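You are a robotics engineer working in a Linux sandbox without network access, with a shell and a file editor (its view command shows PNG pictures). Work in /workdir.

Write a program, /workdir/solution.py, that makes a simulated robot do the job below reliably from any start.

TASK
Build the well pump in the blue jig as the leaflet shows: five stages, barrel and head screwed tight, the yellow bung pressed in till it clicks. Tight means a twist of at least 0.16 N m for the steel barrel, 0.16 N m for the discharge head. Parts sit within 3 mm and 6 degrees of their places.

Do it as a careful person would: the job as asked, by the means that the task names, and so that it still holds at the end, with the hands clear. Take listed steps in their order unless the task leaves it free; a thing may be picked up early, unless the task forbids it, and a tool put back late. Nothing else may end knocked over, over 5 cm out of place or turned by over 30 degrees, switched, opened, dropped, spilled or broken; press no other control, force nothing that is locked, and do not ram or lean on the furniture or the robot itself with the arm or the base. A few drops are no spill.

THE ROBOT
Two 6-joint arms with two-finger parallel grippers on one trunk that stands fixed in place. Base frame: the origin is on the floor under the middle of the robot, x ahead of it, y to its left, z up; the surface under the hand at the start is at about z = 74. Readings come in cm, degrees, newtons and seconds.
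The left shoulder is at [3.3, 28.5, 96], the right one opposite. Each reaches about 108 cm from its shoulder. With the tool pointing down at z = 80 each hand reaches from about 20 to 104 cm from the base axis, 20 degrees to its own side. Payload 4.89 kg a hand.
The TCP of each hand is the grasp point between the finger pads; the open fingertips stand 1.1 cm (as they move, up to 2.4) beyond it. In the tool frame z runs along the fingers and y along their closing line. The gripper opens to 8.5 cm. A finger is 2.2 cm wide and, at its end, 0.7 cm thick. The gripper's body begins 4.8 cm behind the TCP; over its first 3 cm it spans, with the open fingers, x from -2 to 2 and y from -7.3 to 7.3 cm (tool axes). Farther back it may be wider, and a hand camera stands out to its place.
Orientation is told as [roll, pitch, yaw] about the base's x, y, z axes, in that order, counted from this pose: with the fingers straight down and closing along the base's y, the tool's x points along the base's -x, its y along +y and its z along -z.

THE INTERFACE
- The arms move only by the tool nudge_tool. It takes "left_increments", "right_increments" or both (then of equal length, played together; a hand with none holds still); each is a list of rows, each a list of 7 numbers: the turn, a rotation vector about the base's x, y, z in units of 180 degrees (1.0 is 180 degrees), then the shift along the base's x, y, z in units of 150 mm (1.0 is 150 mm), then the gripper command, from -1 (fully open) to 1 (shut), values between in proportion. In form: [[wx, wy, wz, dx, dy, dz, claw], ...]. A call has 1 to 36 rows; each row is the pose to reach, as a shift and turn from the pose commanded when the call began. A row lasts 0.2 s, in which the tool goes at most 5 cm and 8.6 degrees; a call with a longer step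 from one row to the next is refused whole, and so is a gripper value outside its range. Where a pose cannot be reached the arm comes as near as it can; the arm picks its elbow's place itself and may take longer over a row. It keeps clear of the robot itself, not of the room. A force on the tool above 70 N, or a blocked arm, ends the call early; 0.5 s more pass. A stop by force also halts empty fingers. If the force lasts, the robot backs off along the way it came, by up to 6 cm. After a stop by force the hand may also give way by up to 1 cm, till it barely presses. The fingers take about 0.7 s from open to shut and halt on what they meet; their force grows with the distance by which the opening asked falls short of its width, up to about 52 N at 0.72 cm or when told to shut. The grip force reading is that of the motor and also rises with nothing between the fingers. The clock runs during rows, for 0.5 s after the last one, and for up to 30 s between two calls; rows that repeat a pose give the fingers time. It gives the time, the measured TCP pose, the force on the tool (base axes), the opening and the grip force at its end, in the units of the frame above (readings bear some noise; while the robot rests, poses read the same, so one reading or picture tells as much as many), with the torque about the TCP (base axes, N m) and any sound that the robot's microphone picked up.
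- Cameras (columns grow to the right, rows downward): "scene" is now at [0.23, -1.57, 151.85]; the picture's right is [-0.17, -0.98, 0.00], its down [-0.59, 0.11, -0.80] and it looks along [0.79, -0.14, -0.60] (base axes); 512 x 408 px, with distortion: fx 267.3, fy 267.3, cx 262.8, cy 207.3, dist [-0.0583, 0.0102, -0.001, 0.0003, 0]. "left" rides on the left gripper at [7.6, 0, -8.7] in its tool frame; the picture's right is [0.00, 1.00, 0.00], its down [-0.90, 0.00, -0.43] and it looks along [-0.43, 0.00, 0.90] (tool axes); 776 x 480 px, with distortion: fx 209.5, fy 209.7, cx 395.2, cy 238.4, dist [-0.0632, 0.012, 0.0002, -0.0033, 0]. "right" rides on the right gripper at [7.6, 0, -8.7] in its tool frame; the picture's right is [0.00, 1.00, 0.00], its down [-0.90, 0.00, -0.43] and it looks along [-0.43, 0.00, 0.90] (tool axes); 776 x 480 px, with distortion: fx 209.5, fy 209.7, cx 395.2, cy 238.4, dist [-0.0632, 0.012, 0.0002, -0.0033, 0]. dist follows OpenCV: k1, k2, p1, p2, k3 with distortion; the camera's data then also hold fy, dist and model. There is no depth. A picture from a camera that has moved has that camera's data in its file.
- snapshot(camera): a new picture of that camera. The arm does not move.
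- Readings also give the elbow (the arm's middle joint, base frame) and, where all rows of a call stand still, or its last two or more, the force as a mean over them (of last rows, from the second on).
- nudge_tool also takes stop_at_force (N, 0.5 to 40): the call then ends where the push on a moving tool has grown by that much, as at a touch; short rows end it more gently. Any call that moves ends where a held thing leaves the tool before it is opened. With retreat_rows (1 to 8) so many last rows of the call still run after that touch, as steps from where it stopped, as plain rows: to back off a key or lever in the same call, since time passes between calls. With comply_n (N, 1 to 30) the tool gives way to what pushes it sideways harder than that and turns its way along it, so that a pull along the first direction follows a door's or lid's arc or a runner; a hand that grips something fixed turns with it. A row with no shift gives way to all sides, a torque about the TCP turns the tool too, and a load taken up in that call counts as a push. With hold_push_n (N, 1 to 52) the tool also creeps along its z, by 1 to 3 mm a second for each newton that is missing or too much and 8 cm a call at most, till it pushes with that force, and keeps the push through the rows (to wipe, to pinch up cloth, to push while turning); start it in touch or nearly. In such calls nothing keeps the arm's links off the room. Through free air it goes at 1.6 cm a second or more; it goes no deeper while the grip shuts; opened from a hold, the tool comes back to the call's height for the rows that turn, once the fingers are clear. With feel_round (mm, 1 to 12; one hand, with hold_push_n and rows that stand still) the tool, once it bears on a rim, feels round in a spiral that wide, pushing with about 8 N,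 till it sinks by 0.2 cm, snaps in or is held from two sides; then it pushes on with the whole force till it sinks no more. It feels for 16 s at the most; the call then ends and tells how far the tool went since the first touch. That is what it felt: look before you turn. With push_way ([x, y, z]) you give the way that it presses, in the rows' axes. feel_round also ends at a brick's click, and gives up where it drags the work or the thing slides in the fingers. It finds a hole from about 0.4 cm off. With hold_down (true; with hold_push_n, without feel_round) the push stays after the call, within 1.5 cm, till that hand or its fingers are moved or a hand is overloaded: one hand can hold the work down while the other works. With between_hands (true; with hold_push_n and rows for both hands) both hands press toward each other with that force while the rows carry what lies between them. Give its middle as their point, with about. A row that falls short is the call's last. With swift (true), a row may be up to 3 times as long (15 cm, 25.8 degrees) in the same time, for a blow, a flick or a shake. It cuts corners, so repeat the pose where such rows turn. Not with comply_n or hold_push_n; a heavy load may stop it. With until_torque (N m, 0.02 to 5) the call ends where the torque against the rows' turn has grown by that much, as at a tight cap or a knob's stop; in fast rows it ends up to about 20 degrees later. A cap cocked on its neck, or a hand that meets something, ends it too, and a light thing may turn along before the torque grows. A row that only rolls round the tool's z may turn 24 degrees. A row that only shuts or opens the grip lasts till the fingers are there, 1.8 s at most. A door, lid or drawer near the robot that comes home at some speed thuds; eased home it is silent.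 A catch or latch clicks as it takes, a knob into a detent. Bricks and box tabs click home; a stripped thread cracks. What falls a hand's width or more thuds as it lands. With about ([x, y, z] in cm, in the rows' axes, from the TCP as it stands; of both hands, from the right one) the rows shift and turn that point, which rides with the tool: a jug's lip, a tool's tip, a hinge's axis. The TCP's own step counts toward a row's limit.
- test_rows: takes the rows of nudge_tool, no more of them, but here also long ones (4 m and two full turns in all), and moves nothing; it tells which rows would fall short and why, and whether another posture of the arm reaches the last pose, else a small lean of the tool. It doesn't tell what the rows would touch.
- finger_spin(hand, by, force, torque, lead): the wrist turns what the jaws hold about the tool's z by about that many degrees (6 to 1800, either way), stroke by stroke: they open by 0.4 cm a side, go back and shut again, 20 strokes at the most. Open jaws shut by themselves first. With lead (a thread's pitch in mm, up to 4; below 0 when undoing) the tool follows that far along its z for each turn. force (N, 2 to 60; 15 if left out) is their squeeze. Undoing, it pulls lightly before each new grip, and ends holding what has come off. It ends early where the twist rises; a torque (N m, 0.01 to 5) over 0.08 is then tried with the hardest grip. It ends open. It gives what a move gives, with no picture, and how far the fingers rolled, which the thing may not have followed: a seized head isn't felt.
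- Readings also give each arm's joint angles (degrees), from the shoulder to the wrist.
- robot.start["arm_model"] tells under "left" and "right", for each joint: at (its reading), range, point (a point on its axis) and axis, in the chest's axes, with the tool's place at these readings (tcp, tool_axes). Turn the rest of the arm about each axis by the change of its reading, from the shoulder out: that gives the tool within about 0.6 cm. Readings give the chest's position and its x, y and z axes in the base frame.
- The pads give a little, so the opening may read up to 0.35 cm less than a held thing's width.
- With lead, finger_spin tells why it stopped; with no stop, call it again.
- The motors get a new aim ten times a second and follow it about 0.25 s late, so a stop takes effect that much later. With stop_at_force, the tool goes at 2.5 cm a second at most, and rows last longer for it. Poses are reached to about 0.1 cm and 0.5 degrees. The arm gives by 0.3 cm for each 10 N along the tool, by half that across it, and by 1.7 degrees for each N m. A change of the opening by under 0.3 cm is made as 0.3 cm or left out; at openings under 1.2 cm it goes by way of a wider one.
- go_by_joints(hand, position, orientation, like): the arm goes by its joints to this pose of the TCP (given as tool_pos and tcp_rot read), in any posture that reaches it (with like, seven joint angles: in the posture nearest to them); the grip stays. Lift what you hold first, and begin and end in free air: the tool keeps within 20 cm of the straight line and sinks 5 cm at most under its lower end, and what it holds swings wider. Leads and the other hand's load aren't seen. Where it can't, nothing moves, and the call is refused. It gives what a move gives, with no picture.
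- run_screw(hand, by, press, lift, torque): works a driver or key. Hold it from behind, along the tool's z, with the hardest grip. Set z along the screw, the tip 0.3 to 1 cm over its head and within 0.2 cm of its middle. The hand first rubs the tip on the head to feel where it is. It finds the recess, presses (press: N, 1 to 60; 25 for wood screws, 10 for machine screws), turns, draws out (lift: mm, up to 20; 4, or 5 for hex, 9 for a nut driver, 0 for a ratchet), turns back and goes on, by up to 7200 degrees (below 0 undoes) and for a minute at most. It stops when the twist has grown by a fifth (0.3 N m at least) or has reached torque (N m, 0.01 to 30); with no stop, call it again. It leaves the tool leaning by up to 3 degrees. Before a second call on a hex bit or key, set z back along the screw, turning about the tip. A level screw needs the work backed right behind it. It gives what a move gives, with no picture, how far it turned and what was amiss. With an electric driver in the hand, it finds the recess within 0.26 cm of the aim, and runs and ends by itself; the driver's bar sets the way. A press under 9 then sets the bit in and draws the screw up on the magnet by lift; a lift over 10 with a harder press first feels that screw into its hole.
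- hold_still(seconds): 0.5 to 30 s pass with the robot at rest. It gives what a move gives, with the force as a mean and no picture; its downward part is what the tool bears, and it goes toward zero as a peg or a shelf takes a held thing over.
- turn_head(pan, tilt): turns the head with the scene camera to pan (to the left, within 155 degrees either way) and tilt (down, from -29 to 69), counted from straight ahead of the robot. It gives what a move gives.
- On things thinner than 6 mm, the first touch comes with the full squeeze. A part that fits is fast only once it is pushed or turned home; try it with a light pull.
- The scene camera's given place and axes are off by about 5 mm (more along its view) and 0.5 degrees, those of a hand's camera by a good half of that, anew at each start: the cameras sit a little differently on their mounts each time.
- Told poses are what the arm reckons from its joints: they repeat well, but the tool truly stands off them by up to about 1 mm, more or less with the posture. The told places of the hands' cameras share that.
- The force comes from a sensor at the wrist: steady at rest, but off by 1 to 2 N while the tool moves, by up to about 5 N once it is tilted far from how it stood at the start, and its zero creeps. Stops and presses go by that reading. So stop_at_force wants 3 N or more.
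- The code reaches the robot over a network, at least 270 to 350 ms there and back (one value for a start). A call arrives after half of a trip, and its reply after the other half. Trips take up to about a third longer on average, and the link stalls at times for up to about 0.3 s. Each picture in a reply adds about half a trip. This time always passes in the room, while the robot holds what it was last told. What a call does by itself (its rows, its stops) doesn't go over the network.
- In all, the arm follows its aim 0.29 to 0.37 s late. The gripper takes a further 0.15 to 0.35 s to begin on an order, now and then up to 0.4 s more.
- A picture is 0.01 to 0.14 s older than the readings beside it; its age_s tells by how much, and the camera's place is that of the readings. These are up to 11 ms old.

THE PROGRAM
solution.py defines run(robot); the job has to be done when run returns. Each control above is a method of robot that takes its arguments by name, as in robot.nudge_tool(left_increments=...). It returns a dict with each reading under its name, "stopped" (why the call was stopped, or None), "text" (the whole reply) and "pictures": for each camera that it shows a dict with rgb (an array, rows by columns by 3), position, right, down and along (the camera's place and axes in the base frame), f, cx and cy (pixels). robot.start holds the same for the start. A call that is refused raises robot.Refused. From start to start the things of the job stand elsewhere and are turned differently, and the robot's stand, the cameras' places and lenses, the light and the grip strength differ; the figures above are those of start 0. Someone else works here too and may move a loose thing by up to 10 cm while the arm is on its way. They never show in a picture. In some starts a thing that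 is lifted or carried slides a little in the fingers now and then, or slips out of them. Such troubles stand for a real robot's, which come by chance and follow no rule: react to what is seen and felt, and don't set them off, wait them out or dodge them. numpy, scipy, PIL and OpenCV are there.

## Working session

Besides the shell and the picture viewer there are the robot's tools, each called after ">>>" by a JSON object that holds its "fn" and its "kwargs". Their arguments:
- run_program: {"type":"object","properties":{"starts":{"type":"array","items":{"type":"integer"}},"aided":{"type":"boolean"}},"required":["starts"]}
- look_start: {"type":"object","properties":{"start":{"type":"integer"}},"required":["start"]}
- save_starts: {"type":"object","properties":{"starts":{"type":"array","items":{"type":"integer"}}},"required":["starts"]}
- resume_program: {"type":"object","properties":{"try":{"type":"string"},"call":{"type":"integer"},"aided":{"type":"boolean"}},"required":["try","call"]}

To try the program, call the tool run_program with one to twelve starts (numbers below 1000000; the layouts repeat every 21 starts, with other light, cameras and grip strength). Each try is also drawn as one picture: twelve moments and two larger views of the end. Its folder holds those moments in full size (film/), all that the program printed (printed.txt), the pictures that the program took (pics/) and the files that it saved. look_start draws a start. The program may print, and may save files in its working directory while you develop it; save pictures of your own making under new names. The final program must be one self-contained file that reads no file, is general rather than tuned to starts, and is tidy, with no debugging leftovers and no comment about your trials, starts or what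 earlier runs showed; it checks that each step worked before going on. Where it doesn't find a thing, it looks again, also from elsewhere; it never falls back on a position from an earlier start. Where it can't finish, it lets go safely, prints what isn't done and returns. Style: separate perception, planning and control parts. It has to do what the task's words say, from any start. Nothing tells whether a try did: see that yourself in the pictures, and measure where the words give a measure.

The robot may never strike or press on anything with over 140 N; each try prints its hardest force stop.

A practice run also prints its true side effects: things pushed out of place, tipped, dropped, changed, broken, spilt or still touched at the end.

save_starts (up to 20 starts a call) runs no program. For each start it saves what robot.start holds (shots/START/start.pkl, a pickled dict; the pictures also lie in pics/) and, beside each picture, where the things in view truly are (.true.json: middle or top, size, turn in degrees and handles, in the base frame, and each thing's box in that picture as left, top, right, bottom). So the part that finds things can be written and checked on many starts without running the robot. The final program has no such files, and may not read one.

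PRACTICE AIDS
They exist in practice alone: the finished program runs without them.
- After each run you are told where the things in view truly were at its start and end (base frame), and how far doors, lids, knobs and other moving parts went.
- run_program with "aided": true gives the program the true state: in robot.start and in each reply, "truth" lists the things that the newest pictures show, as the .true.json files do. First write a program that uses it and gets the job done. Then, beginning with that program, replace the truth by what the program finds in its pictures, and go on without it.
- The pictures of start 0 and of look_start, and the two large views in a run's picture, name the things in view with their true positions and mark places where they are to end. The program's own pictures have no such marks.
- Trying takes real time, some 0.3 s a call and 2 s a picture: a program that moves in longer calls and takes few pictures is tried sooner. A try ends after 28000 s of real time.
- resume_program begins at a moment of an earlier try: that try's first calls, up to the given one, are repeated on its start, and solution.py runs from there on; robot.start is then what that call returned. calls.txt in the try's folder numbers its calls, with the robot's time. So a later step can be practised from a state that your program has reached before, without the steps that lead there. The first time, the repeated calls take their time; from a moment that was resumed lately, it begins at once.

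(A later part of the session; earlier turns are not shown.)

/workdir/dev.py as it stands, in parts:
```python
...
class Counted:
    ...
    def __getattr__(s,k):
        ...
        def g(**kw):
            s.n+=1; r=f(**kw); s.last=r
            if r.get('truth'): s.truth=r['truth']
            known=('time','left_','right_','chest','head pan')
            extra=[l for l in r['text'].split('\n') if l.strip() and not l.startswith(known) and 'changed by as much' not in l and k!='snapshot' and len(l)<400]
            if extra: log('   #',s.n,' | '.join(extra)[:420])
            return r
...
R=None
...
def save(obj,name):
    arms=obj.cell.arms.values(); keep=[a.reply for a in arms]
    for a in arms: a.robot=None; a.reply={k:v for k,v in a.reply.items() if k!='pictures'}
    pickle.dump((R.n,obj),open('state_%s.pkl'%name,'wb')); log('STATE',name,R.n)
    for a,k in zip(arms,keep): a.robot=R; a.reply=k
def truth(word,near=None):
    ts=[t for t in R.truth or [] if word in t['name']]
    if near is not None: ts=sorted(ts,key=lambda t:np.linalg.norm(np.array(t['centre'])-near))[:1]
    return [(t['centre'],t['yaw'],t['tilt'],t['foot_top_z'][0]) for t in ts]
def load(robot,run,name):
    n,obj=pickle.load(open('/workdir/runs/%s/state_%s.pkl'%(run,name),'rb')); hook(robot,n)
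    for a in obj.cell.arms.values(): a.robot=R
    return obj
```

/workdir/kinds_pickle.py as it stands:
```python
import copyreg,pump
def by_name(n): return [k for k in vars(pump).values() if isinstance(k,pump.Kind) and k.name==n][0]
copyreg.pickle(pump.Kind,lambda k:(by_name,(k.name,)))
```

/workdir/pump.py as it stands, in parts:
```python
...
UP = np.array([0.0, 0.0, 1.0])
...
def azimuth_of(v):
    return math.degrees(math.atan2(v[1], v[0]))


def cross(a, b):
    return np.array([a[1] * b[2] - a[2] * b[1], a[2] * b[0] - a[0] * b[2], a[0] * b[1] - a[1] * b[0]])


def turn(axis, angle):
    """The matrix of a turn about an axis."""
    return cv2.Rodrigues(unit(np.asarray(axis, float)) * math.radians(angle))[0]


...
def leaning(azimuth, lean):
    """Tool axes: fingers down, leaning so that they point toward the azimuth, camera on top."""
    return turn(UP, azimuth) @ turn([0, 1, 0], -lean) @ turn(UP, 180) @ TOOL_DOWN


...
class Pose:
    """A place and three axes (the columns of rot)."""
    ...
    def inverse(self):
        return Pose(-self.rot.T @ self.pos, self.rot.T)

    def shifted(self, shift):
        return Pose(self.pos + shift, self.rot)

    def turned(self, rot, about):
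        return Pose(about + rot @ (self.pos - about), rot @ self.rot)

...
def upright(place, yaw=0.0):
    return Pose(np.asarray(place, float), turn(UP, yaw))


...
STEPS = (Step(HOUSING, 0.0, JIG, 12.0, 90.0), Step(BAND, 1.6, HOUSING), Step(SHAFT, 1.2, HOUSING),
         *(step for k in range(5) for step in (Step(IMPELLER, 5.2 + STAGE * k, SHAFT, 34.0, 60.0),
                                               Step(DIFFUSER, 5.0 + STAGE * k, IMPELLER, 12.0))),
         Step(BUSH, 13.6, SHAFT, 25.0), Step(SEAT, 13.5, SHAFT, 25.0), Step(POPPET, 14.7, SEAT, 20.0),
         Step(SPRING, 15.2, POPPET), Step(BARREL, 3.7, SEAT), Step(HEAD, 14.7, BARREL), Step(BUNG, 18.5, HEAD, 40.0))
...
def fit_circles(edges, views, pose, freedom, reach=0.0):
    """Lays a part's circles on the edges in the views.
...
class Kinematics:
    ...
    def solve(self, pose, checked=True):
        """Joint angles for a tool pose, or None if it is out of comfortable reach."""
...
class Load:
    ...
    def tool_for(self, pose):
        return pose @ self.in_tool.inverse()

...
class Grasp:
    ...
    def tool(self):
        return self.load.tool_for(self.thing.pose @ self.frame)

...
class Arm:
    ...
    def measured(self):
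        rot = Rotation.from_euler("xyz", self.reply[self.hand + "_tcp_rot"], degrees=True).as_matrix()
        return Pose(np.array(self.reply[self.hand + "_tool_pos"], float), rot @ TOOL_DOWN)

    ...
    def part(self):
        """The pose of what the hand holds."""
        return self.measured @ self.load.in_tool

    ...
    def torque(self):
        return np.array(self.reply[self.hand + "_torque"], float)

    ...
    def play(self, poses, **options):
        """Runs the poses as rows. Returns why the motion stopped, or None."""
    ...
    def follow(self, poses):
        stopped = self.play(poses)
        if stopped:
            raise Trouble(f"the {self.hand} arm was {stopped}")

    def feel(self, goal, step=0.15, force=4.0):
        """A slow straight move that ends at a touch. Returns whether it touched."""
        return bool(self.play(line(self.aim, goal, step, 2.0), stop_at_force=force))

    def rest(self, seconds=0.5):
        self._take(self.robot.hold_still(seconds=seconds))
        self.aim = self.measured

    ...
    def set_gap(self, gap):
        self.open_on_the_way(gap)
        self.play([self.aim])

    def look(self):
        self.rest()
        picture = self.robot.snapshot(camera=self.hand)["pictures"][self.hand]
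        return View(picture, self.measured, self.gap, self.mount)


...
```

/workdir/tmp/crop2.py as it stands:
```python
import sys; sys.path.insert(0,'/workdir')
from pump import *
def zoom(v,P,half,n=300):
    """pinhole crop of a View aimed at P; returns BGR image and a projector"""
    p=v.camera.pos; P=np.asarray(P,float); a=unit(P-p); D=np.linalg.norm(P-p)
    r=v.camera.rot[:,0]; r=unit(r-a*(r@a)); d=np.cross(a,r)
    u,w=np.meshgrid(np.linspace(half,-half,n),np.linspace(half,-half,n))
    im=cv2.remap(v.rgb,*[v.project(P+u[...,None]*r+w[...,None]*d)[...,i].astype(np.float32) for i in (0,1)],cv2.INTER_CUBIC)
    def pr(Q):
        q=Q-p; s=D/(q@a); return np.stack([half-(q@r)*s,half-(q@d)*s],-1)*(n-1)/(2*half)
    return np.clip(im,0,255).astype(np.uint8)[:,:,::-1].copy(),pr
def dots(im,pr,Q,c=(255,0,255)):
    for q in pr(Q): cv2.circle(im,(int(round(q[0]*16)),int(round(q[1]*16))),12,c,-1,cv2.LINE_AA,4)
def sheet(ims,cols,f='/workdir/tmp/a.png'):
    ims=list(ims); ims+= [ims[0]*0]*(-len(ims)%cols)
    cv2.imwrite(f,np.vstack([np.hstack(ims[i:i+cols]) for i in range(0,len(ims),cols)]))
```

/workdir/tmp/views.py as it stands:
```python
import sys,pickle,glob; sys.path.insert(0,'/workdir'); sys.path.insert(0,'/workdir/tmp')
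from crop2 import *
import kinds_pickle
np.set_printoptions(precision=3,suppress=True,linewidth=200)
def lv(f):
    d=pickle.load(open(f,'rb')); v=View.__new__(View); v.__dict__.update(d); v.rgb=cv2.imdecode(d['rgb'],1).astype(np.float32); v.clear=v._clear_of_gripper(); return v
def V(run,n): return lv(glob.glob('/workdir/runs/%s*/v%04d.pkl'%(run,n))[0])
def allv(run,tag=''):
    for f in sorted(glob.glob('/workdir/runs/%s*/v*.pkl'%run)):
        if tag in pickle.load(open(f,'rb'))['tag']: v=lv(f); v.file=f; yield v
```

```bash
cd /workdir; cat runs/015_start0/log.txt | cut -c1-220 | tail -40; python3 - <<'E'
import sys; sys.path.insert(0,'tmp')
from views import *
vs=list(allv('015_start0'))
for v in vs: print(v.n,v.tag,[t['name'][-8:] for t in v.truth or []])
ims=[]
for v in vs[-4:]:
    P=(v.tool@v.load.in_tool).pos
    ims.append(zoom(v,P,9,450)[0])
sheet(ims,2)
E
```

```text
   # 734 right joints allow a turn about the tool's z of: [40.0, -300.0]
734 t1225 r take/travel/go n4 tcp [ 89.92 -38.12  94.96] az 45 off [ 0.01  0.06 -0.04] F [-0.3  2.5 -0.6] T [-0.11 -0.12 -0.24] gap 8.52 0.0 
   # 735 right joints allow a turn about the tool's z of: [40.0, -300.0]
735 t1227 r take/travel/go n4 tcp [ 91.9  -36.09  95.03] az 45 off [-0.02  0.05  0.03] F [-0.7  1.1 -0.7] T [-0.05 -0.15 -0.1 ] gap 8.52 0.2 
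   # 736 right joints allow a turn about the tool's z of: [40.0, -300.0]
736 t1228 r take/travel/go n2 tcp [ 91.9  -36.08  90.74] az 45 off [-0.02  0.06  0.04] F [-1.   1.2 -0.3] T [-0.11 -0.15 -0.11] gap 8.52 0.1 
738 LOOK r fetch/take/sight F [-1.2  1.4 -0.6] T [-0.11 -0.19 -0.12] gap 8.52
   # 739 right joints allow a turn about the tool's z of: [40.0, -300.0]
739 t1232 r grip/travel/go n1 tcp [ 93.53 -34.5   89.25] az 45 off [ 0.04 -0.01 -0.09] F [-0.9  1.4 -0.1] T [-0.15 -0.15 -0.13] gap 8.52 0.0 
741 LOOK r fetch/take/grip/sight F [-0.9  1.6 -0.2] T [-0.14 -0.16 -0.13] gap 8.52
   # 742 right joints allow a turn about the tool's z of: [40.0, -300.0]
742 t1235 r take/grip/move n1 tcp [ 93.51 -34.49  89.38] az 45 off [-0.    0.01  0.04] F [-0.5  1.3 -0.1] T [-0.12 -0.1  -0.1 ] gap 8.52 0.0 
   # 743 right joints allow a turn about the tool's z of: [40.0, -300.0]
743 t1238 r fetch/take/grip/feel n12 tcp [ 93.47 -34.51  84.88] az 45 off [-0.04 -0.01  0.04] F [-0.6  1.4 -0.6] T [-0.09 -0.13 -0.09] gap 8.52 0.0 
   # 744 right joints allow a turn about the tool's z of: [40.0, -300.0]
744 t1241 r take/grip/shut/set_gap n1 tcp [ 93.46 -34.52  84.88] az 45 off [-0.05 -0.02  0.04] F [-0.6  1.  -0.5] T [-0.03 -0.05 -0.03] gap 6.04 51.3 
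   # 746 right joints allow a turn about the tool's z of: [40.0, -300.0]
746 t1244 r take/grip/move n4 part [ 94.02 -34.01  76.46] az 45 off [ 0.02  0.   -0.04] F [-0.8  1.  -3. ] T [-0.07 -0.14 -0.11] gap 6.04 50.7 
748 LOOK r fetch/take/grip/check_hold F [-0.8  0.9 -3.2] T [-0.05 -0.14 -0.1 ] gap 6.04
STATE barrel_held 748
   # 749 right joints allow a turn about the tool's z of: [40.0, -300.0]
749 t1247 r line_up/travel/go n3 part [ 94.   -33.95  84.12] az 45 off [0.02 0.03 0.  ] F [-0.9  0.6 -3.2] T [-0.03 -0.18 -0.08] gap 6.04 51.1 
   # 750 right joints allow a turn about the tool's z of: [50.0, -290.0]
750 t1249 r line_up/travel/go n6 part [ 81.65 -14.18  84.14] az 65 off [-0.04 -0.    0.02] F [-0.7  0.1 -2.2] T [-0.03 -0.1  -0.04] gap 6.04 51.3 
   # 751 right joints allow a turn about the tool's z of: [50.0, -290.0]
751 t1251 r line_up/travel/go n2 part [ 81.72 -14.14  80.94] az 65 off [0.02 0.04 0.04] F [-0.7  0.5 -1.8] T [-0.11 -0.09 -0.03] gap 6.04 50.8 
   # 752 right joints allow a turn about the tool's z of: [50.0, -290.0]
752 t1252 r line_up/travel/go n4 part [ 81.67 -14.22  92.9 ] az 65 off [-0.02 -0.02  0.  ] F [-0.6  1.5 -1.8] T [-0.21 -0.07 -0.08] gap 6.04 50.6 
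754 LOOK r line_up/check_hold F [-0.4  1.3 -2. ] T [-0.18 -0.06 -0.06] gap 6.04
   # 755 right joints allow a turn about the tool's z of: [50.0, -300.0]
755 t1256 r line_up/move n2 part [ 83.36 -10.47  92.92] az 65 off [-0.    0.06  0.02] F [-0.9  0.8 -2.2] T [-0.11 -0.14 -0.08] gap 6.04 51.0 
757 LOOK r line_up/check_hold F [-0.8  0.6 -2.2] T [-0.1  -0.09 -0.05] gap 6.04
   # 758 right joints allow a turn about the tool's z of: [40.0, -300.0]
758 t1260 r line_up/move n7 part [86.16 -5.1  92.43] az 65 off [0.01 0.   0.03] F [-0.5  0.8 -2.6] T [-0.08 -0.11 -0.05] gap 6.04 51.2 
760 LOOK r line_up/check_hold F [-0.3  0.8 -2.7] T [-0.07 -0.07 -0.02] gap 6.04
STATE barrel_over 760
738 fetch/take/sight [' housing', 'ner band', 'mp shaft', 'impeller', 'diffuser', 'impeller', 'diffuser', 'impeller', 'diffuser', 'impeller', 'diffuser', 'impeller', 'diffuser', 'nze bush', 'lve seat', 'e poppet']
741 fetch/take/grip/sight [' housing', 'ner band', 'mp shaft', 'impeller', 'diffuser', 'impeller', 'diffuser', 'impeller', 'diffuser', 'impeller', 'diffuser', 'impeller', 'diffuser', 'nze bush', 'lve seat', 'e poppet']
748 fetch/take/grip/check_hold [' housing', 'ner band', 'mp shaft', 'impeller', 'diffuser', 'impeller', 'diffuser', 'impeller', 'diffuser', 'impeller', 'diffuser', 'impeller', 'diffuser', 'nze bush', 'lve seat', 'e poppet']
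754 line_up/check_hold [' housing', 'ner band', 'mp shaft', 'impeller', 'diffuser', 'impeller', 'diffuser', 'impeller', 'diffuser', 'impeller', 'diffuser', 'impeller', 'diffuser', 'nze bush', 'lve seat', 'e poppet']
757 line_up/check_hold [' housing', 'ner band', 'mp shaft', 'impeller', 'diffuser', 'impeller', 'diffuser', 'impeller', 'diffuser', 'impeller', 'diffuser', 'impeller', 'diffuser', 'nze bush', 'lve seat', 'e poppet']
760 line_up/check_hold [' housing', 'ner band', 'mp shaft', 'impeller', 'diffuser', 'impeller', 'diffuser', 'impeller', 'diffuser', 'impeller', 'diffuser', 'impeller', 'diffuser', 'nze bush', 'lve seat', 'e poppet']
```

View /workdir/tmp/a.png

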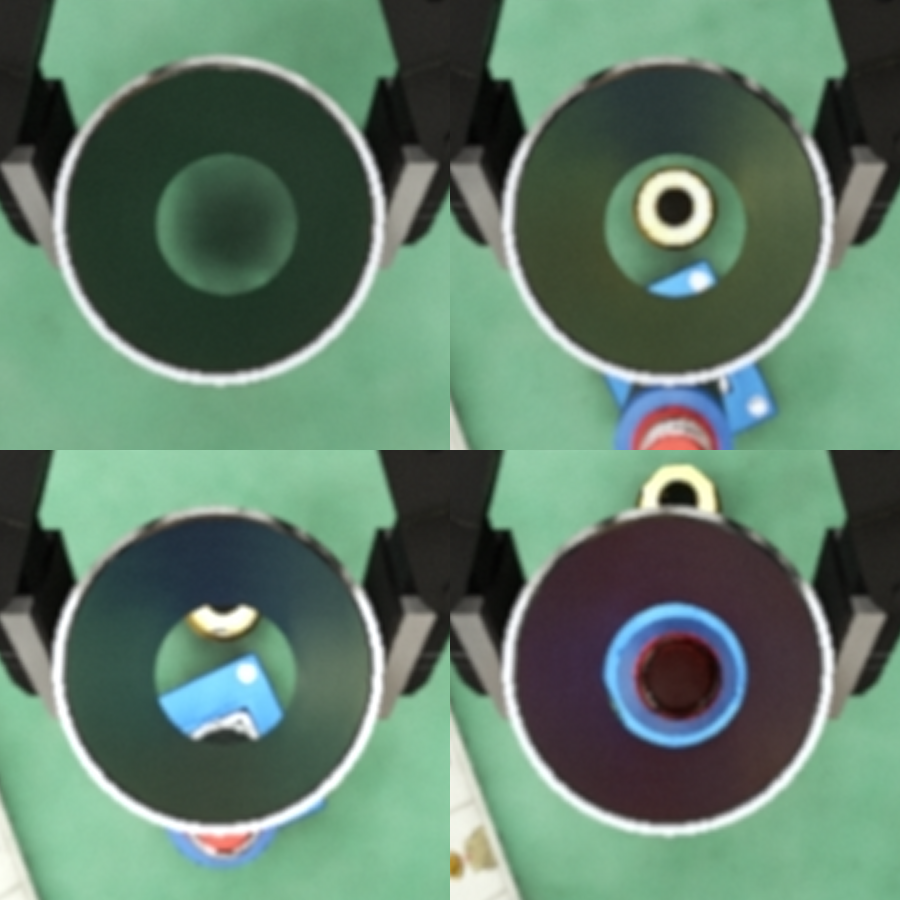

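```bash
cd /workdir && python3 - <<'E'
import sys; sys.path.insert(0,'tmp')
from views import *
vs=list(allv('015_start0'))
E=BARREL.edges+((2.8,0.0,GREEN,""),)
for v in vs[-4:]:
    P=(v.tool@v.load.in_tool)
    p,s=fit_circles(E,[v],P,[.5,.5,0,3,3,0],.4)
    p2,s2=fit_circles(E,[v],P,[.5,.5,.5,3,3,0],.4)
    it=v.tool.inverse()@p
    print(v.n,P.pos,p.pos,p.axis,round(s,2),it.pos,p2.pos)
v=vs[-1]
for name,e,z in (('poppet',((2.0,0.4,RED-BLUE,""),),89.7),('pop2',((1.65,1.65,RED,""),),90.2),('seat',((2.3,1.2,-BLUE,""),),88.5)):
    p,s=fit_circles(e,[v],upright([86.12,-5.13,z]),[.3,.3,0,0,0,0],.3); print(name,p.pos,s)
im,pr=zoom(v,(v.tool@v.load.in_tool).pos,3.6,800)
cv2.imwrite('tmp/a.png',im)
import pickle
n,b=pickle.load(open('runs/015_start0/state_barrel_over.pkl','rb')); print(b.cell.jig_seen)
E
```

```text
748 [ 94.031 -33.999  76.47 ] [ 93.975 -33.976  76.47 ] [ 0.001 -0.001  1.   ] 0.97 [-5.639 -0.034  9.334] [ 93.974 -33.976  76.486]
754 [ 81.696 -14.201  92.909] [ 81.688 -14.201  92.909] [0.001 0.002 1.   ] 0.89 [-5.639 -0.03   9.333] [ 81.688 -14.2    92.943]
757 [ 83.356 -10.509  92.923] [ 83.346 -10.51   92.923] [ 0.003 -0.005  1.   ] 0.8 [-5.641 -0.031  9.332] [ 83.346 -10.509  92.959]
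760 [86.161 -5.112 92.433] [86.131 -5.11  92.433] [-0.001 -0.003  1.   ] 0.84 [-5.644 -0.052  9.33 ] [86.137 -5.11  92.48 ]
poppet [86.069 -5.019 89.7  ] 1.0
pop2 [86.273 -5.369 90.2  ] 0.3488372093023256
seat [85.831 -5.318 88.5  ] 0.5098039215686274
{'left': Pose(pos=array([85.941, -5.049, 74.801]), rot=array([[ 1.   , -0.002,  0.   ],
       [ 0.002,  1.   ,  0.   ],
       [ 0.   ,  0.   ,  1.   ]])), 'right': Pose(pos=array([85.962, -5.11 , 74.682]), rot=array([[ 1.   ,  0.003,  0.   ],
       [-0.003,  1.   ,  0.   ],
       [ 0.   ,  0.   ,  1.   ]]))}
```

View /workdir/tmp/a.png

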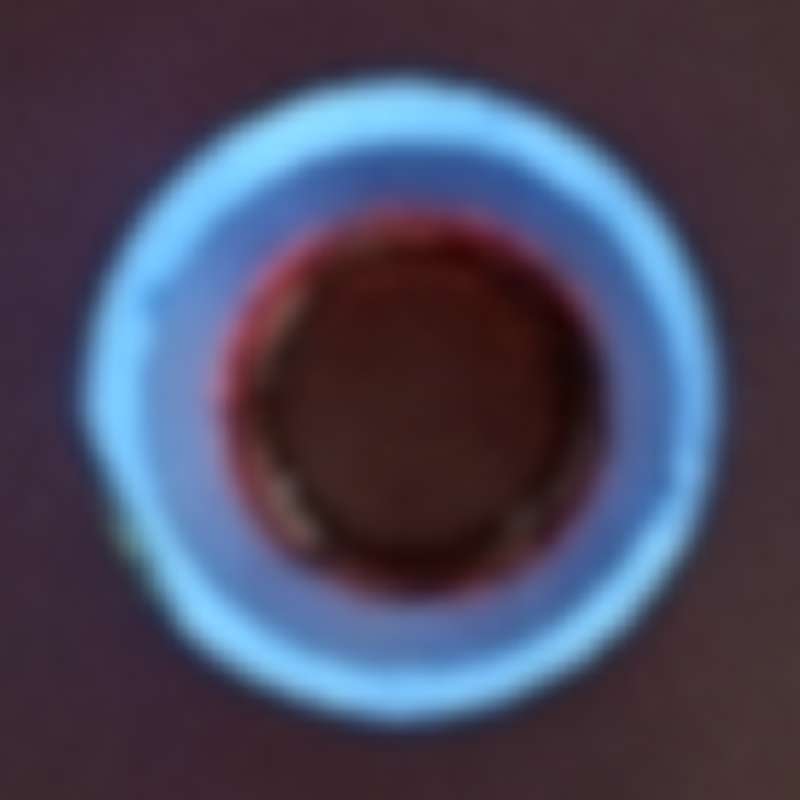

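```bash
cd /workdir && sed -i "s/if l.strip() and not l.startswith(known) and/if l.strip() and not l.startswith(known) and 'joints allow a turn' not in l and/" dev.py && cat > solution.py <<'E'
import sys; sys.path.insert(0,'/workdir')
from dev import *
import dev
def run(robot):
    b=load(robot,'015_start0','barrel_over'); c=b.cell; R=dev.R; R.step=17
    step=STEPS[17]; arm=c.arms['right']; over=b.over
    for z in [91,90,89.6,89.2,88.6,88,87,86,85,84,83,82,81,80.4,80,79.6,79.2,78.8,78.4]:
        t=arm.feel(arm.load.tool_for(over.shifted(UP*(z-over.pos[2]))),.12,6)
        if t: break
    arm.rest(); print(arm.part.pos,arm.force,arm.torque); arm.look(); save(b,'barrel_down')
E
```

```text
(no output)
```

>>> {"fn": "resume_program", "kwargs": {"try": "015_start0", "call": 760}}

```text
start 0: the program ran to its end; ended at 1305 s after 20 calls; force stops 0; side effects: wp barrel is still touched; picture: runs/016_start0/film.png
truly, at the start (base frame, cm): suction housing middle [81.4, 21.5, 76.6], turned -124.0 degrees; strainer band middle [81.3, -25.9, 75.0], turned 156.0 degrees; pump shaft middle [94.5, 20.0, 81.4], turned -90.0 degrees; stage impeller middle [103.3, 24.0, 74.8], turned 178.0 degrees; stage diffuser middle [71.8, -13.0, 75.0], turned 26.0 degrees; stage impeller middle [87.4, 44.8, 74.8], turned -8.0 degrees; stage diffuser middle [66.6, -34.1, 75.0], turned -56.0 degrees; stage impeller middle [82.4, 33.4, 74.8], turned -172.0 degrees; stage diffuser middle [68.3, -46.3, 75.0], turned -163.0 degrees; stage impeller middle [91.2, -15.6, 74.8], turned 88.0 degrees; stage diffuser middle [68.8, -22.2, 75.0], turned -116.0 degrees; stage impeller middle [104.3, 34.7, 74.8], turned -39.0 degrees; stage diffuser middle [79.0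, -36.2, 75.0], turned -157.0 degrees; bronze bush middle [74.6, 11.4, 74.7], turned 11.0 degrees; valve seat middle [74.5, 2.5, 75.0], turned -2.0 degrees; valve poppet middle [72.8, 32.6, 74.9], turned -143.0 degrees
truly, at the end (base frame, cm): suction housing middle [86.0, -5.0, 77.6], turned -90.0 degrees; strainer band middle [86.1, -5.0, 77.6], turned 169.0 degrees; valve seat middle [86.1, -5.0, 89.5], turned -3.0 degrees; valve poppet middle [86.1, -5.0, 90.6], turned -166.0 degrees; valve spring middle [86.1, -5.0, 91.0], turned -57.0 degrees; steel barrel middle [86.1, -5.0, 85.2], turned -114.0 degrees; discharge head middle [81.3, -15.4, 76.2], turned 90.0 degrees; well pump leaflet middle [112.5, -3.9, 87.3], turned -95.0 degrees
[86.06 -5.12 79.14] [-2.3  0.9 -2.6] [-0.15 -0.07 -0.05]
```

```bash
cd /workdir; cat runs/016_start0/log.txt | cut -c1-220 | tail -40
```

```text
761 t1265 r feel n12 part [86.17 -5.2  90.93] az 65 off [ 0.03  0.   -0.07] F [-0.8  1.3 -2.1] T [-0.18 -0.11 -0.07] gap 6.04 51.6 
762 t1267 r feel n9 part [86.14 -5.17 90.01] az 65 off [-0.    0.03  0.01] F [-0.8  0.6 -1.8] T [-0.13 -0.09 -0.06] gap 6.04 50.4 
763 t1269 r feel n4 part [86.19 -5.15 89.6 ] az 65 off [0.05 0.05 0.  ] F [-0.9  0.8 -2. ] T [-0.13 -0.11 -0.06] gap 6.04 50.4 
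764 t1271 r feel n4 part [86.13 -5.17 89.15] az 65 off [-0.01  0.03 -0.05] F [-0.8  1.2 -2.6] T [-0.14 -0.12 -0.07] gap 6.04 51.4 
765 t1273 r feel n5 part [86.18 -5.2  88.54] az 65 off [ 0.04  0.   -0.06] F [-0.2  0.4 -1.7] T [-0.11 -0.03  0.01] gap 6.04 51.3 
766 t1275 r feel n5 part [86.12 -5.17 87.94] az 65 off [-0.02  0.03 -0.06] F [-0.5  0.2 -2.1] T [-0.06 -0.06  0.  ] gap 6.04 51.5 
767 t1278 r feel n9 part [86.1  -5.15 86.97] az 65 off [-0.04  0.05 -0.03] F [-0.5  1.4 -2.3] T [-0.17 -0.09 -0.07] gap 6.04 50.8 
768 t1280 r feel n9 part [86.12 -5.16 85.99] az 65 off [-0.02  0.04 -0.01] F [-0.4  0.7 -2. ] T [-0.12 -0.05 -0.03] gap 6.04 50.9 
769 t1283 r feel n9 part [86.15 -5.14 84.98] az 65 off [ 0.03  0.06 -0.02] F [-1.   0.7 -1.5] T [-0.08 -0.02 -0.03] gap 6.04 50.8 
770 t1286 r feel n9 part [86.07 -5.13 83.96] az 65 off [-0.07  0.07 -0.04] F [-1.1  0.1 -1.9] T [-0.06 -0.14 -0.05] gap 6.04 51.6 
771 t1289 r feel n9 part [86.12 -5.14 82.94] az 65 off [-0.02  0.06 -0.06] F [-1.   0.7 -1.7] T [-0.14 -0.1  -0.06] gap 6.04 51.3 
772 t1291 r feel n9 part [86.12 -5.19 81.94] az 65 off [-0.01 -0.01 -0.06] F [-0.6  1.4 -2.6] T [-0.04 -0.06 -0.03] gap 6.04 50.7 
773 t1294 r feel n9 part [86.07 -5.16 80.94] az 65 off [-0.04 -0.01 -0.06] F [-0.6  1.6 -1.9] T [0.06 0.06 0.02] gap 6.04 51.0 
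774 t1296 r feel n5 part [86.07 -5.17 80.34] az 65 off [-0.05  0.03 -0.06] F [-1.2  0.6 -1.7] T [-0.06 -0.07 -0.04] gap 6.04 51.2 
775 t1298 r feel n4 part [86.05 -5.16 79.98] az 65 off [-0.07  0.01 -0.02] F [-1.   1.7 -2.8] T [ 0.   -0.12 -0.08] gap 6.04 51.1 
776 t1300 r feel n4 part [86.05 -5.15 79.58] az 65 off [-0.06  0.04 -0.02] F [-1.9  1.1 -1.7] T [-0.12 -0.12 -0.09] gap 6.04 51.3 
777 t1302 r feel n4 part [86.05 -5.12 79.14] az 65 off [-0.07  0.08 -0.06] F [-2.1  1.  -2.7] T [-0.14 -0.07 -0.04] gap 6.04 51.2 STOP row 4 (
780 LOOK r  F [-2.2  0.8 -2.7] T [-0.15 -0.05 -0.04] gap 6.04
STATE barrel_down 780
```

```bash
cd /workdir; ls runs | tail -4; tail -5 runs/016_start0/log.txt | cut -c1-400; grep '#' runs/016_start0/log.txt | cut -c1-500; cat solution.py
```

```text
014_start3
014_start9
015_start0
016_start0
775 t1298 r feel n4 part [86.05 -5.16 79.98] az 65 off [-0.07  0.01 -0.02] F [-1.   1.7 -2.8] T [ 0.   -0.12 -0.08] gap 6.04 51.1 
776 t1300 r feel n4 part [86.05 -5.15 79.58] az 65 off [-0.06  0.04 -0.02] F [-1.9  1.1 -1.7] T [-0.12 -0.12 -0.09] gap 6.04 51.3 
777 t1302 r feel n4 part [86.05 -5.12 79.14] az 65 off [-0.07  0.08 -0.06] F [-2.1  1.  -2.7] T [-0.14 -0.07 -0.04] gap 6.04 51.2 STOP row 4 (
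780 LOOK r  F [-2.2  0.8 -2.7] T [-0.15 -0.05 -0.04] gap 6.04
STATE barrel_down 780
import sys; sys.path.insert(0,'/workdir')
from dev import *
import dev
def run(robot):
    b=load(robot,'015_start0','barrel_over'); c=b.cell; R=dev.R; R.step=17
    step=STEPS[17]; arm=c.arms['right']; over=b.over
    for z in [91,90,89.6,89.2,88.6,88,87,86,85,84,83,82,81,80.4,80,79.6,79.2,78.8,78.4]:
        t=arm.feel(arm.load.tool_for(over.shifted(UP*(z-over.pos[2]))),.12,6)
        if t: break
    arm.rest(); print(arm.part.pos,arm.force,arm.torque); arm.look(); save(b,'barrel_down')
```

View /workdir/runs/016_start0/film.png

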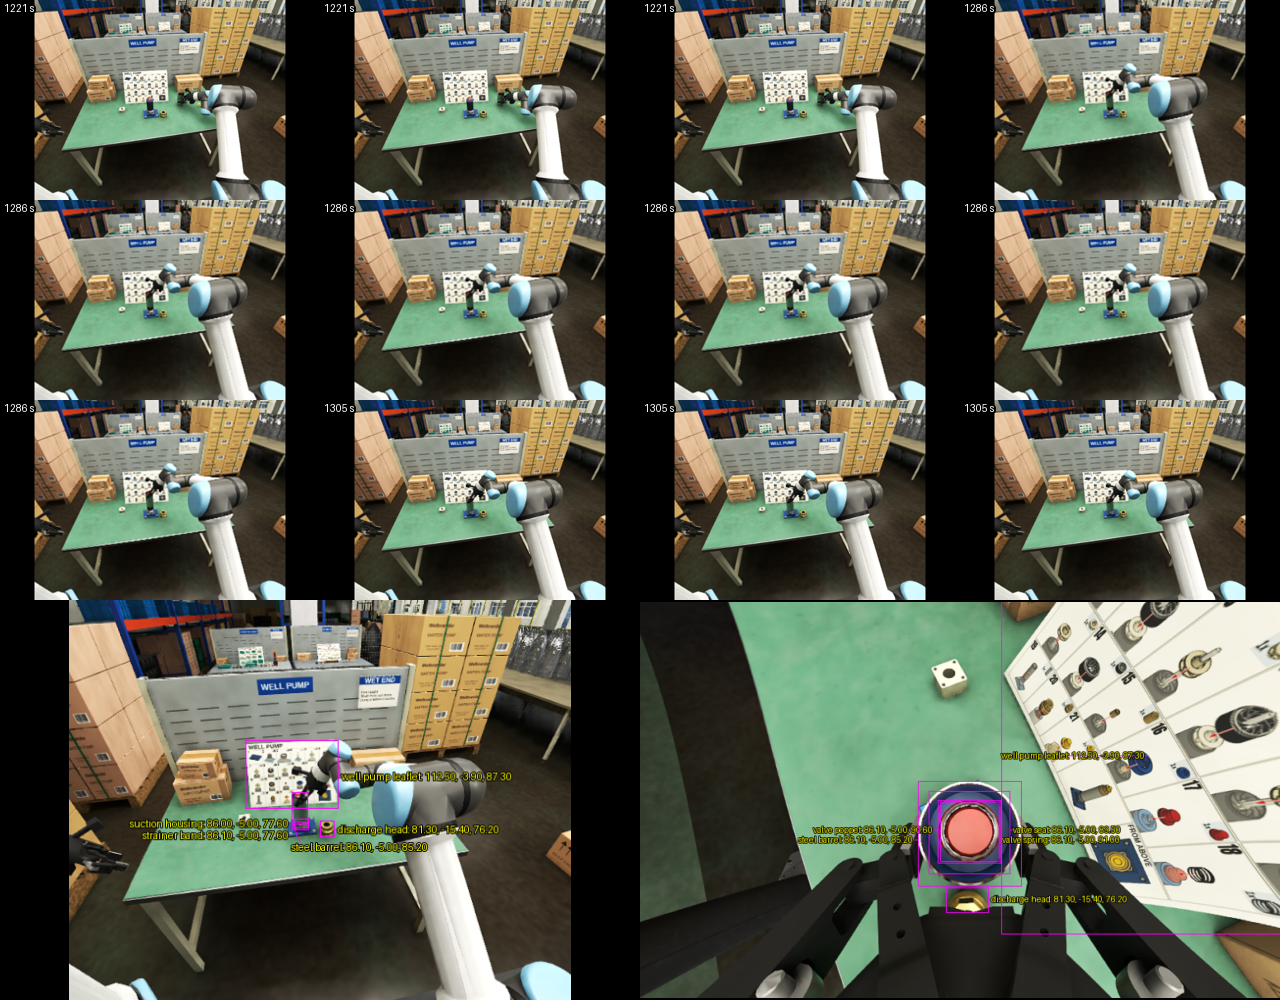

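```bash
cd /workdir && python3 - <<'E'
import sys,pickle; sys.path.insert(0,'tmp')
from views import *
n,b=pickle.load(open('runs/016_start0/state_barrel_down.pkl','rb'))
k=b.cell.kins['right']; print(k.base,k.upper,k.fore,k.side,k.wrist,k.hand)
for y in (-10,-5,0,5):
  for z in (84,86,88,90,92,94,96):
    row=[]
    for lean in (0,5,10,15,20):
        ok=[az for az in range(0,360,15) if k.solve(Pose(np.array([86.,y,z]),leaning(az,lean))) is not None]
        row.append(len(ok))
    q=k.solve(Pose(np.array([86.,y,z]),leaning(90,0)),False)
    print(y,z,row,q.round(0))
E
```

```text
[  6.002 -41.991  96.   ] 42.49576336711493 39.2005492059831 13.39939694282145 10.002837341116303 24.206025057872885
-10 84 [23, 23, 23, 17, 15] [ 13.  60.  43. -13.  90. 103.]
-10 86 [23, 23, 23, 17, 15] [ 13.  59.  41. -11.  90. 103.]
-10 88 [23, 23, 20, 16, 15] [ 13.  59.  40.  -9.  90. 103.]
-10 90 [23, 23, 19, 15, 14] [ 13.  58.  38.  -6.  90. 103.]
-10 92 [23, 23, 17, 15, 14] [ 13.  58.  36.  -4.  90. 103.]
-10 94 [23, 23, 16, 14, 13] [ 13.  58.  33.  -1.  90. 103.]
-10 96 [23, 21, 15, 13, 13] [ 13.  58.  30.   2.  90. 103.]
-5 84 [23, 23, 17, 15, 13] [ 16.  65.  34.  -9.  90. 106.]
-5 86 [23, 23, 15, 14, 13] [ 16.  64.  33.  -7.  90. 106.]
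-5 88 [23, 23, 15, 13, 13] [ 16.  63.  31.  -4.  90. 106.]
-5 90 [23, 19, 14, 13, 13] [ 16.  63.  28.  -1.  90. 106.]
-5 92 [23, 16, 13, 13, 12] [ 16.  63.  25.   2.  90. 106.]
-5 94 [23, 14, 13, 12, 11] [ 16.  64.  22.   5.  90. 106.]
-5 96 [23, 12, 11, 11, 11] [ 16.  65.  17.   9.  90. 106.]
0 84 [23, 14, 12, 12, 12] [ 19.  71.  21.  -2.  90. 109.]
0 86 [23, 12, 12, 12, 11] [ 19.  71.  19.   0.  90. 109.]
0 88 [23, 11, 11, 11, 11] [ 19.  71.  15.   4.  90. 109.]
0 90 [0, 10, 10, 10, 11] [ 19.  72.  10.   8.  90. 109.]
0 92 [0, 8, 10, 10, 10] [ 19.  76.   0.  14.  90. 109.]
0 94 [0, 6, 9, 10, 10] [ 19.  74.   0.  16.  90. 109.]
0 96 [0, 4, 8, 9, 9] [ 19.  73.   0.  17.  90. 109.]
5 84 [0, 4, 8, 8, 10] [ 22.  82.   0.   8.  90. 112.]
5 86 [0, 2, 8, 8, 10] [ 22.  80.   0.  10.  90. 112.]
5 88 [0, 0, 6, 8, 8] [ 22.  79.   0.  11.  90. 112.]
5 90 [0, 0, 6, 8, 8] [ 22.  77.   0.  13.  90. 112.]
5 92 [0, 0, 4, 8, 8] [ 22.  76.   0.  14.  90. 112.]
5 94 [0, 0, 4, 6, 8] [ 22.  75.   0.  15.  90. 112.]
5 96 [0, 0, 2, 6, 8] [ 22.  74.   0.  16.  90. 112.]
```

```bash
cd /workdir && cat > solution.py <<'E'
import sys; sys.path.insert(0,'/workdir')
from dev import *
import dev
def arc(start,axis,angle,step):
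    n=math.ceil(abs(angle)/step)
    return [start.turned(turn(UP,angle*k/n),axis) for k in range(1,n+1)]
def twist(arm,axis):
    return arm.torque[2]+cross((arm.measured.pos-axis)/100,arm.force)[2]
def run(robot):
    b=load(robot,'016_start0','barrel_down'); c=b.cell; R=dev.R; R.step=17
    arm=c.arms['right']; axis=arm.part.pos; ld=arm.load
    def az(): return azimuth_of(arm.aim.axis)
    s=arm.play([arm.aim]*2+arc(arm.aim,axis,40-az(),2.5),hold_push_n=5,push_way=[0,0,-1],until_torque=0.3)
    arm.look(); print(s,arm.part.pos,arm.force,'%.3f'%twist(arm,axis),truth('barrel'),truth('housing'))
    arm.load=None; base=arm.aim
    for k in range(14):
        arm.set_gap(7.5); arm.rest(); t0=twist(arm,axis)
        arm.follow(arc(base.turned(turn(UP,az()-azimuth_of(base.axis)),axis),axis,100-az(),8))
        arm.set_gap(0); arm.rest(); t1=twist(arm,axis); f1=arm.force
        s=arm.play(arc(arm.aim,axis,40-az(),3),until_torque=0.25)
        arm.look(); print(k,s,'az %.0f'%az(),'open %.3f shut %.3f end %.3f'%(t0,t1,twist(arm,axis)),f1,arm.force,truth('barrel'),truth('housing')[0][1])
        if s: break
    save(b,'screwed'); arm.set_gap(7.5); arm.look(); print('%.3f'%twist(arm,axis),truth('barrel'),truth('housing'))
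E
```

```text
(no output)
```

>>> {"fn": "resume_program", "kwargs": {"try": "016_start0", "call": 780, "aided": true}}

```text
start 0: the program ran to its end; ended at 1537 s after 118 calls; force stops 0; side effects: none; picture: runs/017_start0/film.png
truly, at the start (base frame, cm): suction housing middle [81.4, 21.5, 76.6], turned -124.0 degrees; strainer band middle [81.3, -25.9, 75.0], turned 156.0 degrees; pump shaft middle [94.5, 20.0, 81.4], turned -90.0 degrees; stage impeller middle [103.3, 24.0, 74.8], turned 178.0 degrees; stage diffuser middle [71.8, -13.0, 75.0], turned 26.0 degrees; stage impeller middle [87.4, 44.8, 74.8], turned -8.0 degrees; stage diffuser middle [66.6, -34.1, 75.0], turned -56.0 degrees; stage impeller middle [82.4, 33.4, 74.8], turned -172.0 degrees; stage diffuser middle [68.3, -46.3, 75.0], turned -163.0 degrees; stage impeller middle [91.2, -15.6, 74.8], turned 88.0 degrees; stage diffuser middle [68.8, -22.2, 75.0], turned -116.0 degrees; stage impeller middle [104.3, 34.7, 74.8], turned -39.0 degrees; stage diffuser middle [79.0, -36.2, 75.0], turned -157.0 degrees; bronze bush middle [74.6, 11.4, 74.7], turned 11.0 degrees; valve seat middle [74.5, 2.5, 75.0], turned -2.0 degrees; valve poppet middle [72.8, 32.6, 74.9], turned -143.0 degrees
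truly, at the end (base frame, cm): suction housing middle [86.0, -5.0, 77.6], turned -90.0 degrees; strainer band middle [86.1, -5.0, 77.6], turned 169.0 degrees; pump shaft middle [86.0, -5.0, 83.2], turned -129.0 degrees; stage impeller middle [86.0, -5.0, 86.1], turned 170.0 degrees; stage diffuser middle [86.1, -5.0, 86.0], turned 27.0 degrees; stage impeller middle [86.0, -5.0, 82.7], turned -10.0 degrees; stage diffuser middle [86.1, -5.0, 81.0], turned -40.0 degrees; stage impeller middle [86.0, -5.0, 81.1], turned 170.0 degrees; stage diffuser middle [86.1, -5.0, 82.7], turned -130.0 degrees; stage impeller middle [86.1, -5.0, 87.8], turned 48.0 degrees; stage diffuser middle [86.1, -5.0, 84.3], turned -108.0 degrees; stage impeller middle [86.0, -5.0, 84.4], turned -70.0 degrees; stage diffuser middle [86.0, -5.0, 87.7], turned -138.0 degrees; bronze bush middle [86.0, -5.0, 89.3], turned -2.0 degrees; valve seat middle [86.0, -5.0, 89.5], turned -4.0 degrees; valve poppet middle [85.9, -5.0, 90.6], turned -166.0 degrees
None [86.05 -5.17 79.12] [-4.6  1.5  2.2] -0.100 [] [([86.0, -5.0, 77.6], -90.0, 0, 75.0)]
0 None az 40 open -0.120 shut 0.004 end -0.065 [-2.  -0.6  1.1] [-3.2  1.8 -0.3] [] -90.0
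1 None az 40 open -0.087 shut 0.038 end -0.076 [-1.6  0.1  1.5] [-3.2  1.6 -0.7] [] -90.0
2 None az 40 open -0.078 shut 0.034 end -0.053 [-2.5  0.5  1.8] [-2.7  2.2 -0.7] [] -90.0
3 None az 40 open -0.078 shut 0.002 end -0.099 [-2.4  0.   1.3] [-2.6  1.2 -0.7] [] -90.0
4 None az 40 open -0.151 shut 0.091 end -0.123 [ 0.2 -0.2  0.9] [-0.9  1.5 -0.4] [] -90.0
5 None az 40 open -0.119 shut 0.099 end -0.062 [-0.1  0.1  1.4] [-3.3  1.5 -0.8] [] -90.0
6 None az 40 open -0.077 shut 0.073 end -0.145 [-1.  -0.5  1. ] [-2.4  0.9 -0.8] [] -90.0
7 None az 40 open -0.152 shut 0.029 end -0.095 [-1.6 -0.1  1.5] [-3.7  1.6 -0.5] [] -90.0
8 None az 40 open -0.140 shut 0.045 end -0.022 [-2.5  0.6  1.6] [-3.5  1.4 -0.9] [] -90.0
9 None az 40 open -0.151 shut 0.092 end 0.010 [0.2 0.1 1.5] [-2.6 -1.7 -0.4] [] -91.0
10 None az 40 open -0.099 shut 0.062 end -0.061 [-1.2  0.1  1.1] [-3.5  0.8 -0.5] [] -91.0
11 None az 40 open -0.122 shut 0.027 end -0.040 [-1.8 -1.   1.4] [-3.8  0.5 -0.8] [] -90.0
12 None az 40 open -0.065 shut 0.059 end -0.057 [-1.5  0.   1.3] [-2.4  1.  -0.4] [] -90.0
13 None az 40 open -0.077 shut 0.037 end -0.010 [-0.3 -0.5  1.5] [-1.7  0.5 -0.3] [] -90.0
-0.086 [] [([86.0, -5.0, 77.6], -90.0, 0, 75.0)]
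```

```bash
cd /workdir; grep '#' runs/017_start0/log.txt | cut -c1-500 | head; head -12 runs/017_start0/log.txt | cut -c1-200
```

```text
781 t1308 r  n12 part [86.05 -5.18 79.12] az 40 off [-0.01 -0.06 -0.02] F [-4.5  1.1  1.9] T [-0.33  0.01 -0.05] gap 6.04 51.8 
783 LOOK r  F [-4.6  1.5  2.2] T [-0.37 -0.01 -0.07] gap 6.04
784 t1312 r set_gap n1 tcp [85.51 -5.58 90.  ] az 40 off [-0.02  0.02  0.  ] F [-1.   1.3 -1. ] T [-0.06 -0.2  -0.12] gap 7.48 0.1 
786 t1316 r  n8 tcp [86.31 -5.84 89.65] az 101 off [ 0.1  -0.02 -0.35] F [0.2 0.2 1.2] T [-0.14 -0.05  0.08] gap 7.48 0.0 
787 t1318 r set_gap n1 tcp [86.24 -5.85 89.72] az 100 off [ 0.03 -0.03 -0.28] F [-1.8 -0.5  0.8] T [-0.05 -0.13  0.02] gap 5.96 51.6 
789 t1325 r  n21 tcp [85.54 -5.61 89.71] az 40 off [ 0.03  0.03 -0.01] F [-3.4  1.8 -0.6] T [-0.06 -0.04 -0.05] gap 5.96 51.4 
791 LOOK r  F [-3.2  1.8 -0.3] T [-0.08 -0.01 -0.04] gap 5.96
792 t1328 r set_gap n1 tcp [85.55 -5.61 89.71] az 40 off [0.01 0.   0.  ] F [-0.4  0.9 -0.5] T [-0.06 -0.11 -0.08] gap 7.51 0.2 
794 t1332 r  n8 tcp [86.25 -5.85 90.03] az 100 off [ 0.04 -0.03  0.03] F [-0.5  0.1  1.3] T [-0.13 -0.13  0.02] gap 7.51 0.0 
795 t1334 r set_gap n1 tcp [86.19 -5.86 90.01] az 99 off [-0.02 -0.04  0.01] F [-1.6  0.3  1.5] T [-0.2  -0.11  0.07] gap 6.0 51.3 
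797 t1341 r  n20 tcp [85.49 -5.63 90.01] az 40 off [ 0.   -0.03  0.  ] F [-3.4  1.9 -0.4] T [-0.35  0.01 -0.06] gap 6.0 51.6 
799 LOOK r  F [-3.2  1.6 -0.7] T [-0.32  0.02 -0.05] gap 6.0
```

```bash
cd /workdir; python3 - <<'E'
import sys; sys.path.insert(0,'tmp')
from views import *
vs=list(allv('016_start0'))+list(allv('017_start0'))
ims=[]
for v in vs:
    p,s=fit_circles(BARREL.edges,[v],upright([86.05,-5.12,79.1]),[.5,.5,1,0,0,0],.4)
    p,s=fit_circles(BARREL.edges,[v],p,[.5,.5,1,0,0,0],.2)
    print(v.n,p.pos,round(s,2),v.tool.pos)
for v in (vs[0],vs[5],vs[10],vs[-1]): ims.append(zoom(v,[86.05,-5.12,91.3],4.5,400)[0])
sheet(ims,4)
E
```

```text
780 [86.063 -5.064 79.142] 0.81 [85.77 -5.73 90.02]
783 [86.081 -5.112 79.101] 0.84 [85.53 -5.6  90.  ]
791 [86.122 -5.097 79.074] 0.89 [85.54 -5.61 89.71]
799 [86.059 -5.124 79.087] 0.84 [85.49 -5.63 90.01]
807 [86.046 -5.096 79.038] 0.81 [85.54 -5.55 90.  ]
815 [86.061 -5.094 79.01 ] 0.87 [85.5  -5.6  89.94]
823 [85.973 -5.074 78.987] 0.77 [85.44 -5.56 90.01]
831 [86.067 -5.136 78.979] 0.78 [85.59 -5.57 89.97]
839 [86.042 -5.092 78.932] 0.85 [85.53 -5.56 89.97]
847 [86.099 -5.141 78.916] 0.84 [85.59 -5.59 90.  ]
855 [86.083 -5.094 78.899] 0.88 [85.58 -5.54 89.97]
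863 [86.009 -5.015 78.862] 0.9 [85.45 -5.53 90.  ]
871 [86.022 -5.081 78.859] 0.85 [85.47 -5.58 90.03]
879 [86.111 -5.094 78.82 ] 0.86 [85.57 -5.58 89.98]
887 [86.075 -5.064 78.812] 0.9 [85.5  -5.58 90.02]
895 [85.999 -5.078 78.758] 0.86 [85.48 -5.55 89.97]
898 [86.002 -5.072 78.758] 0.94 [85.58 -5.56 89.99]
```

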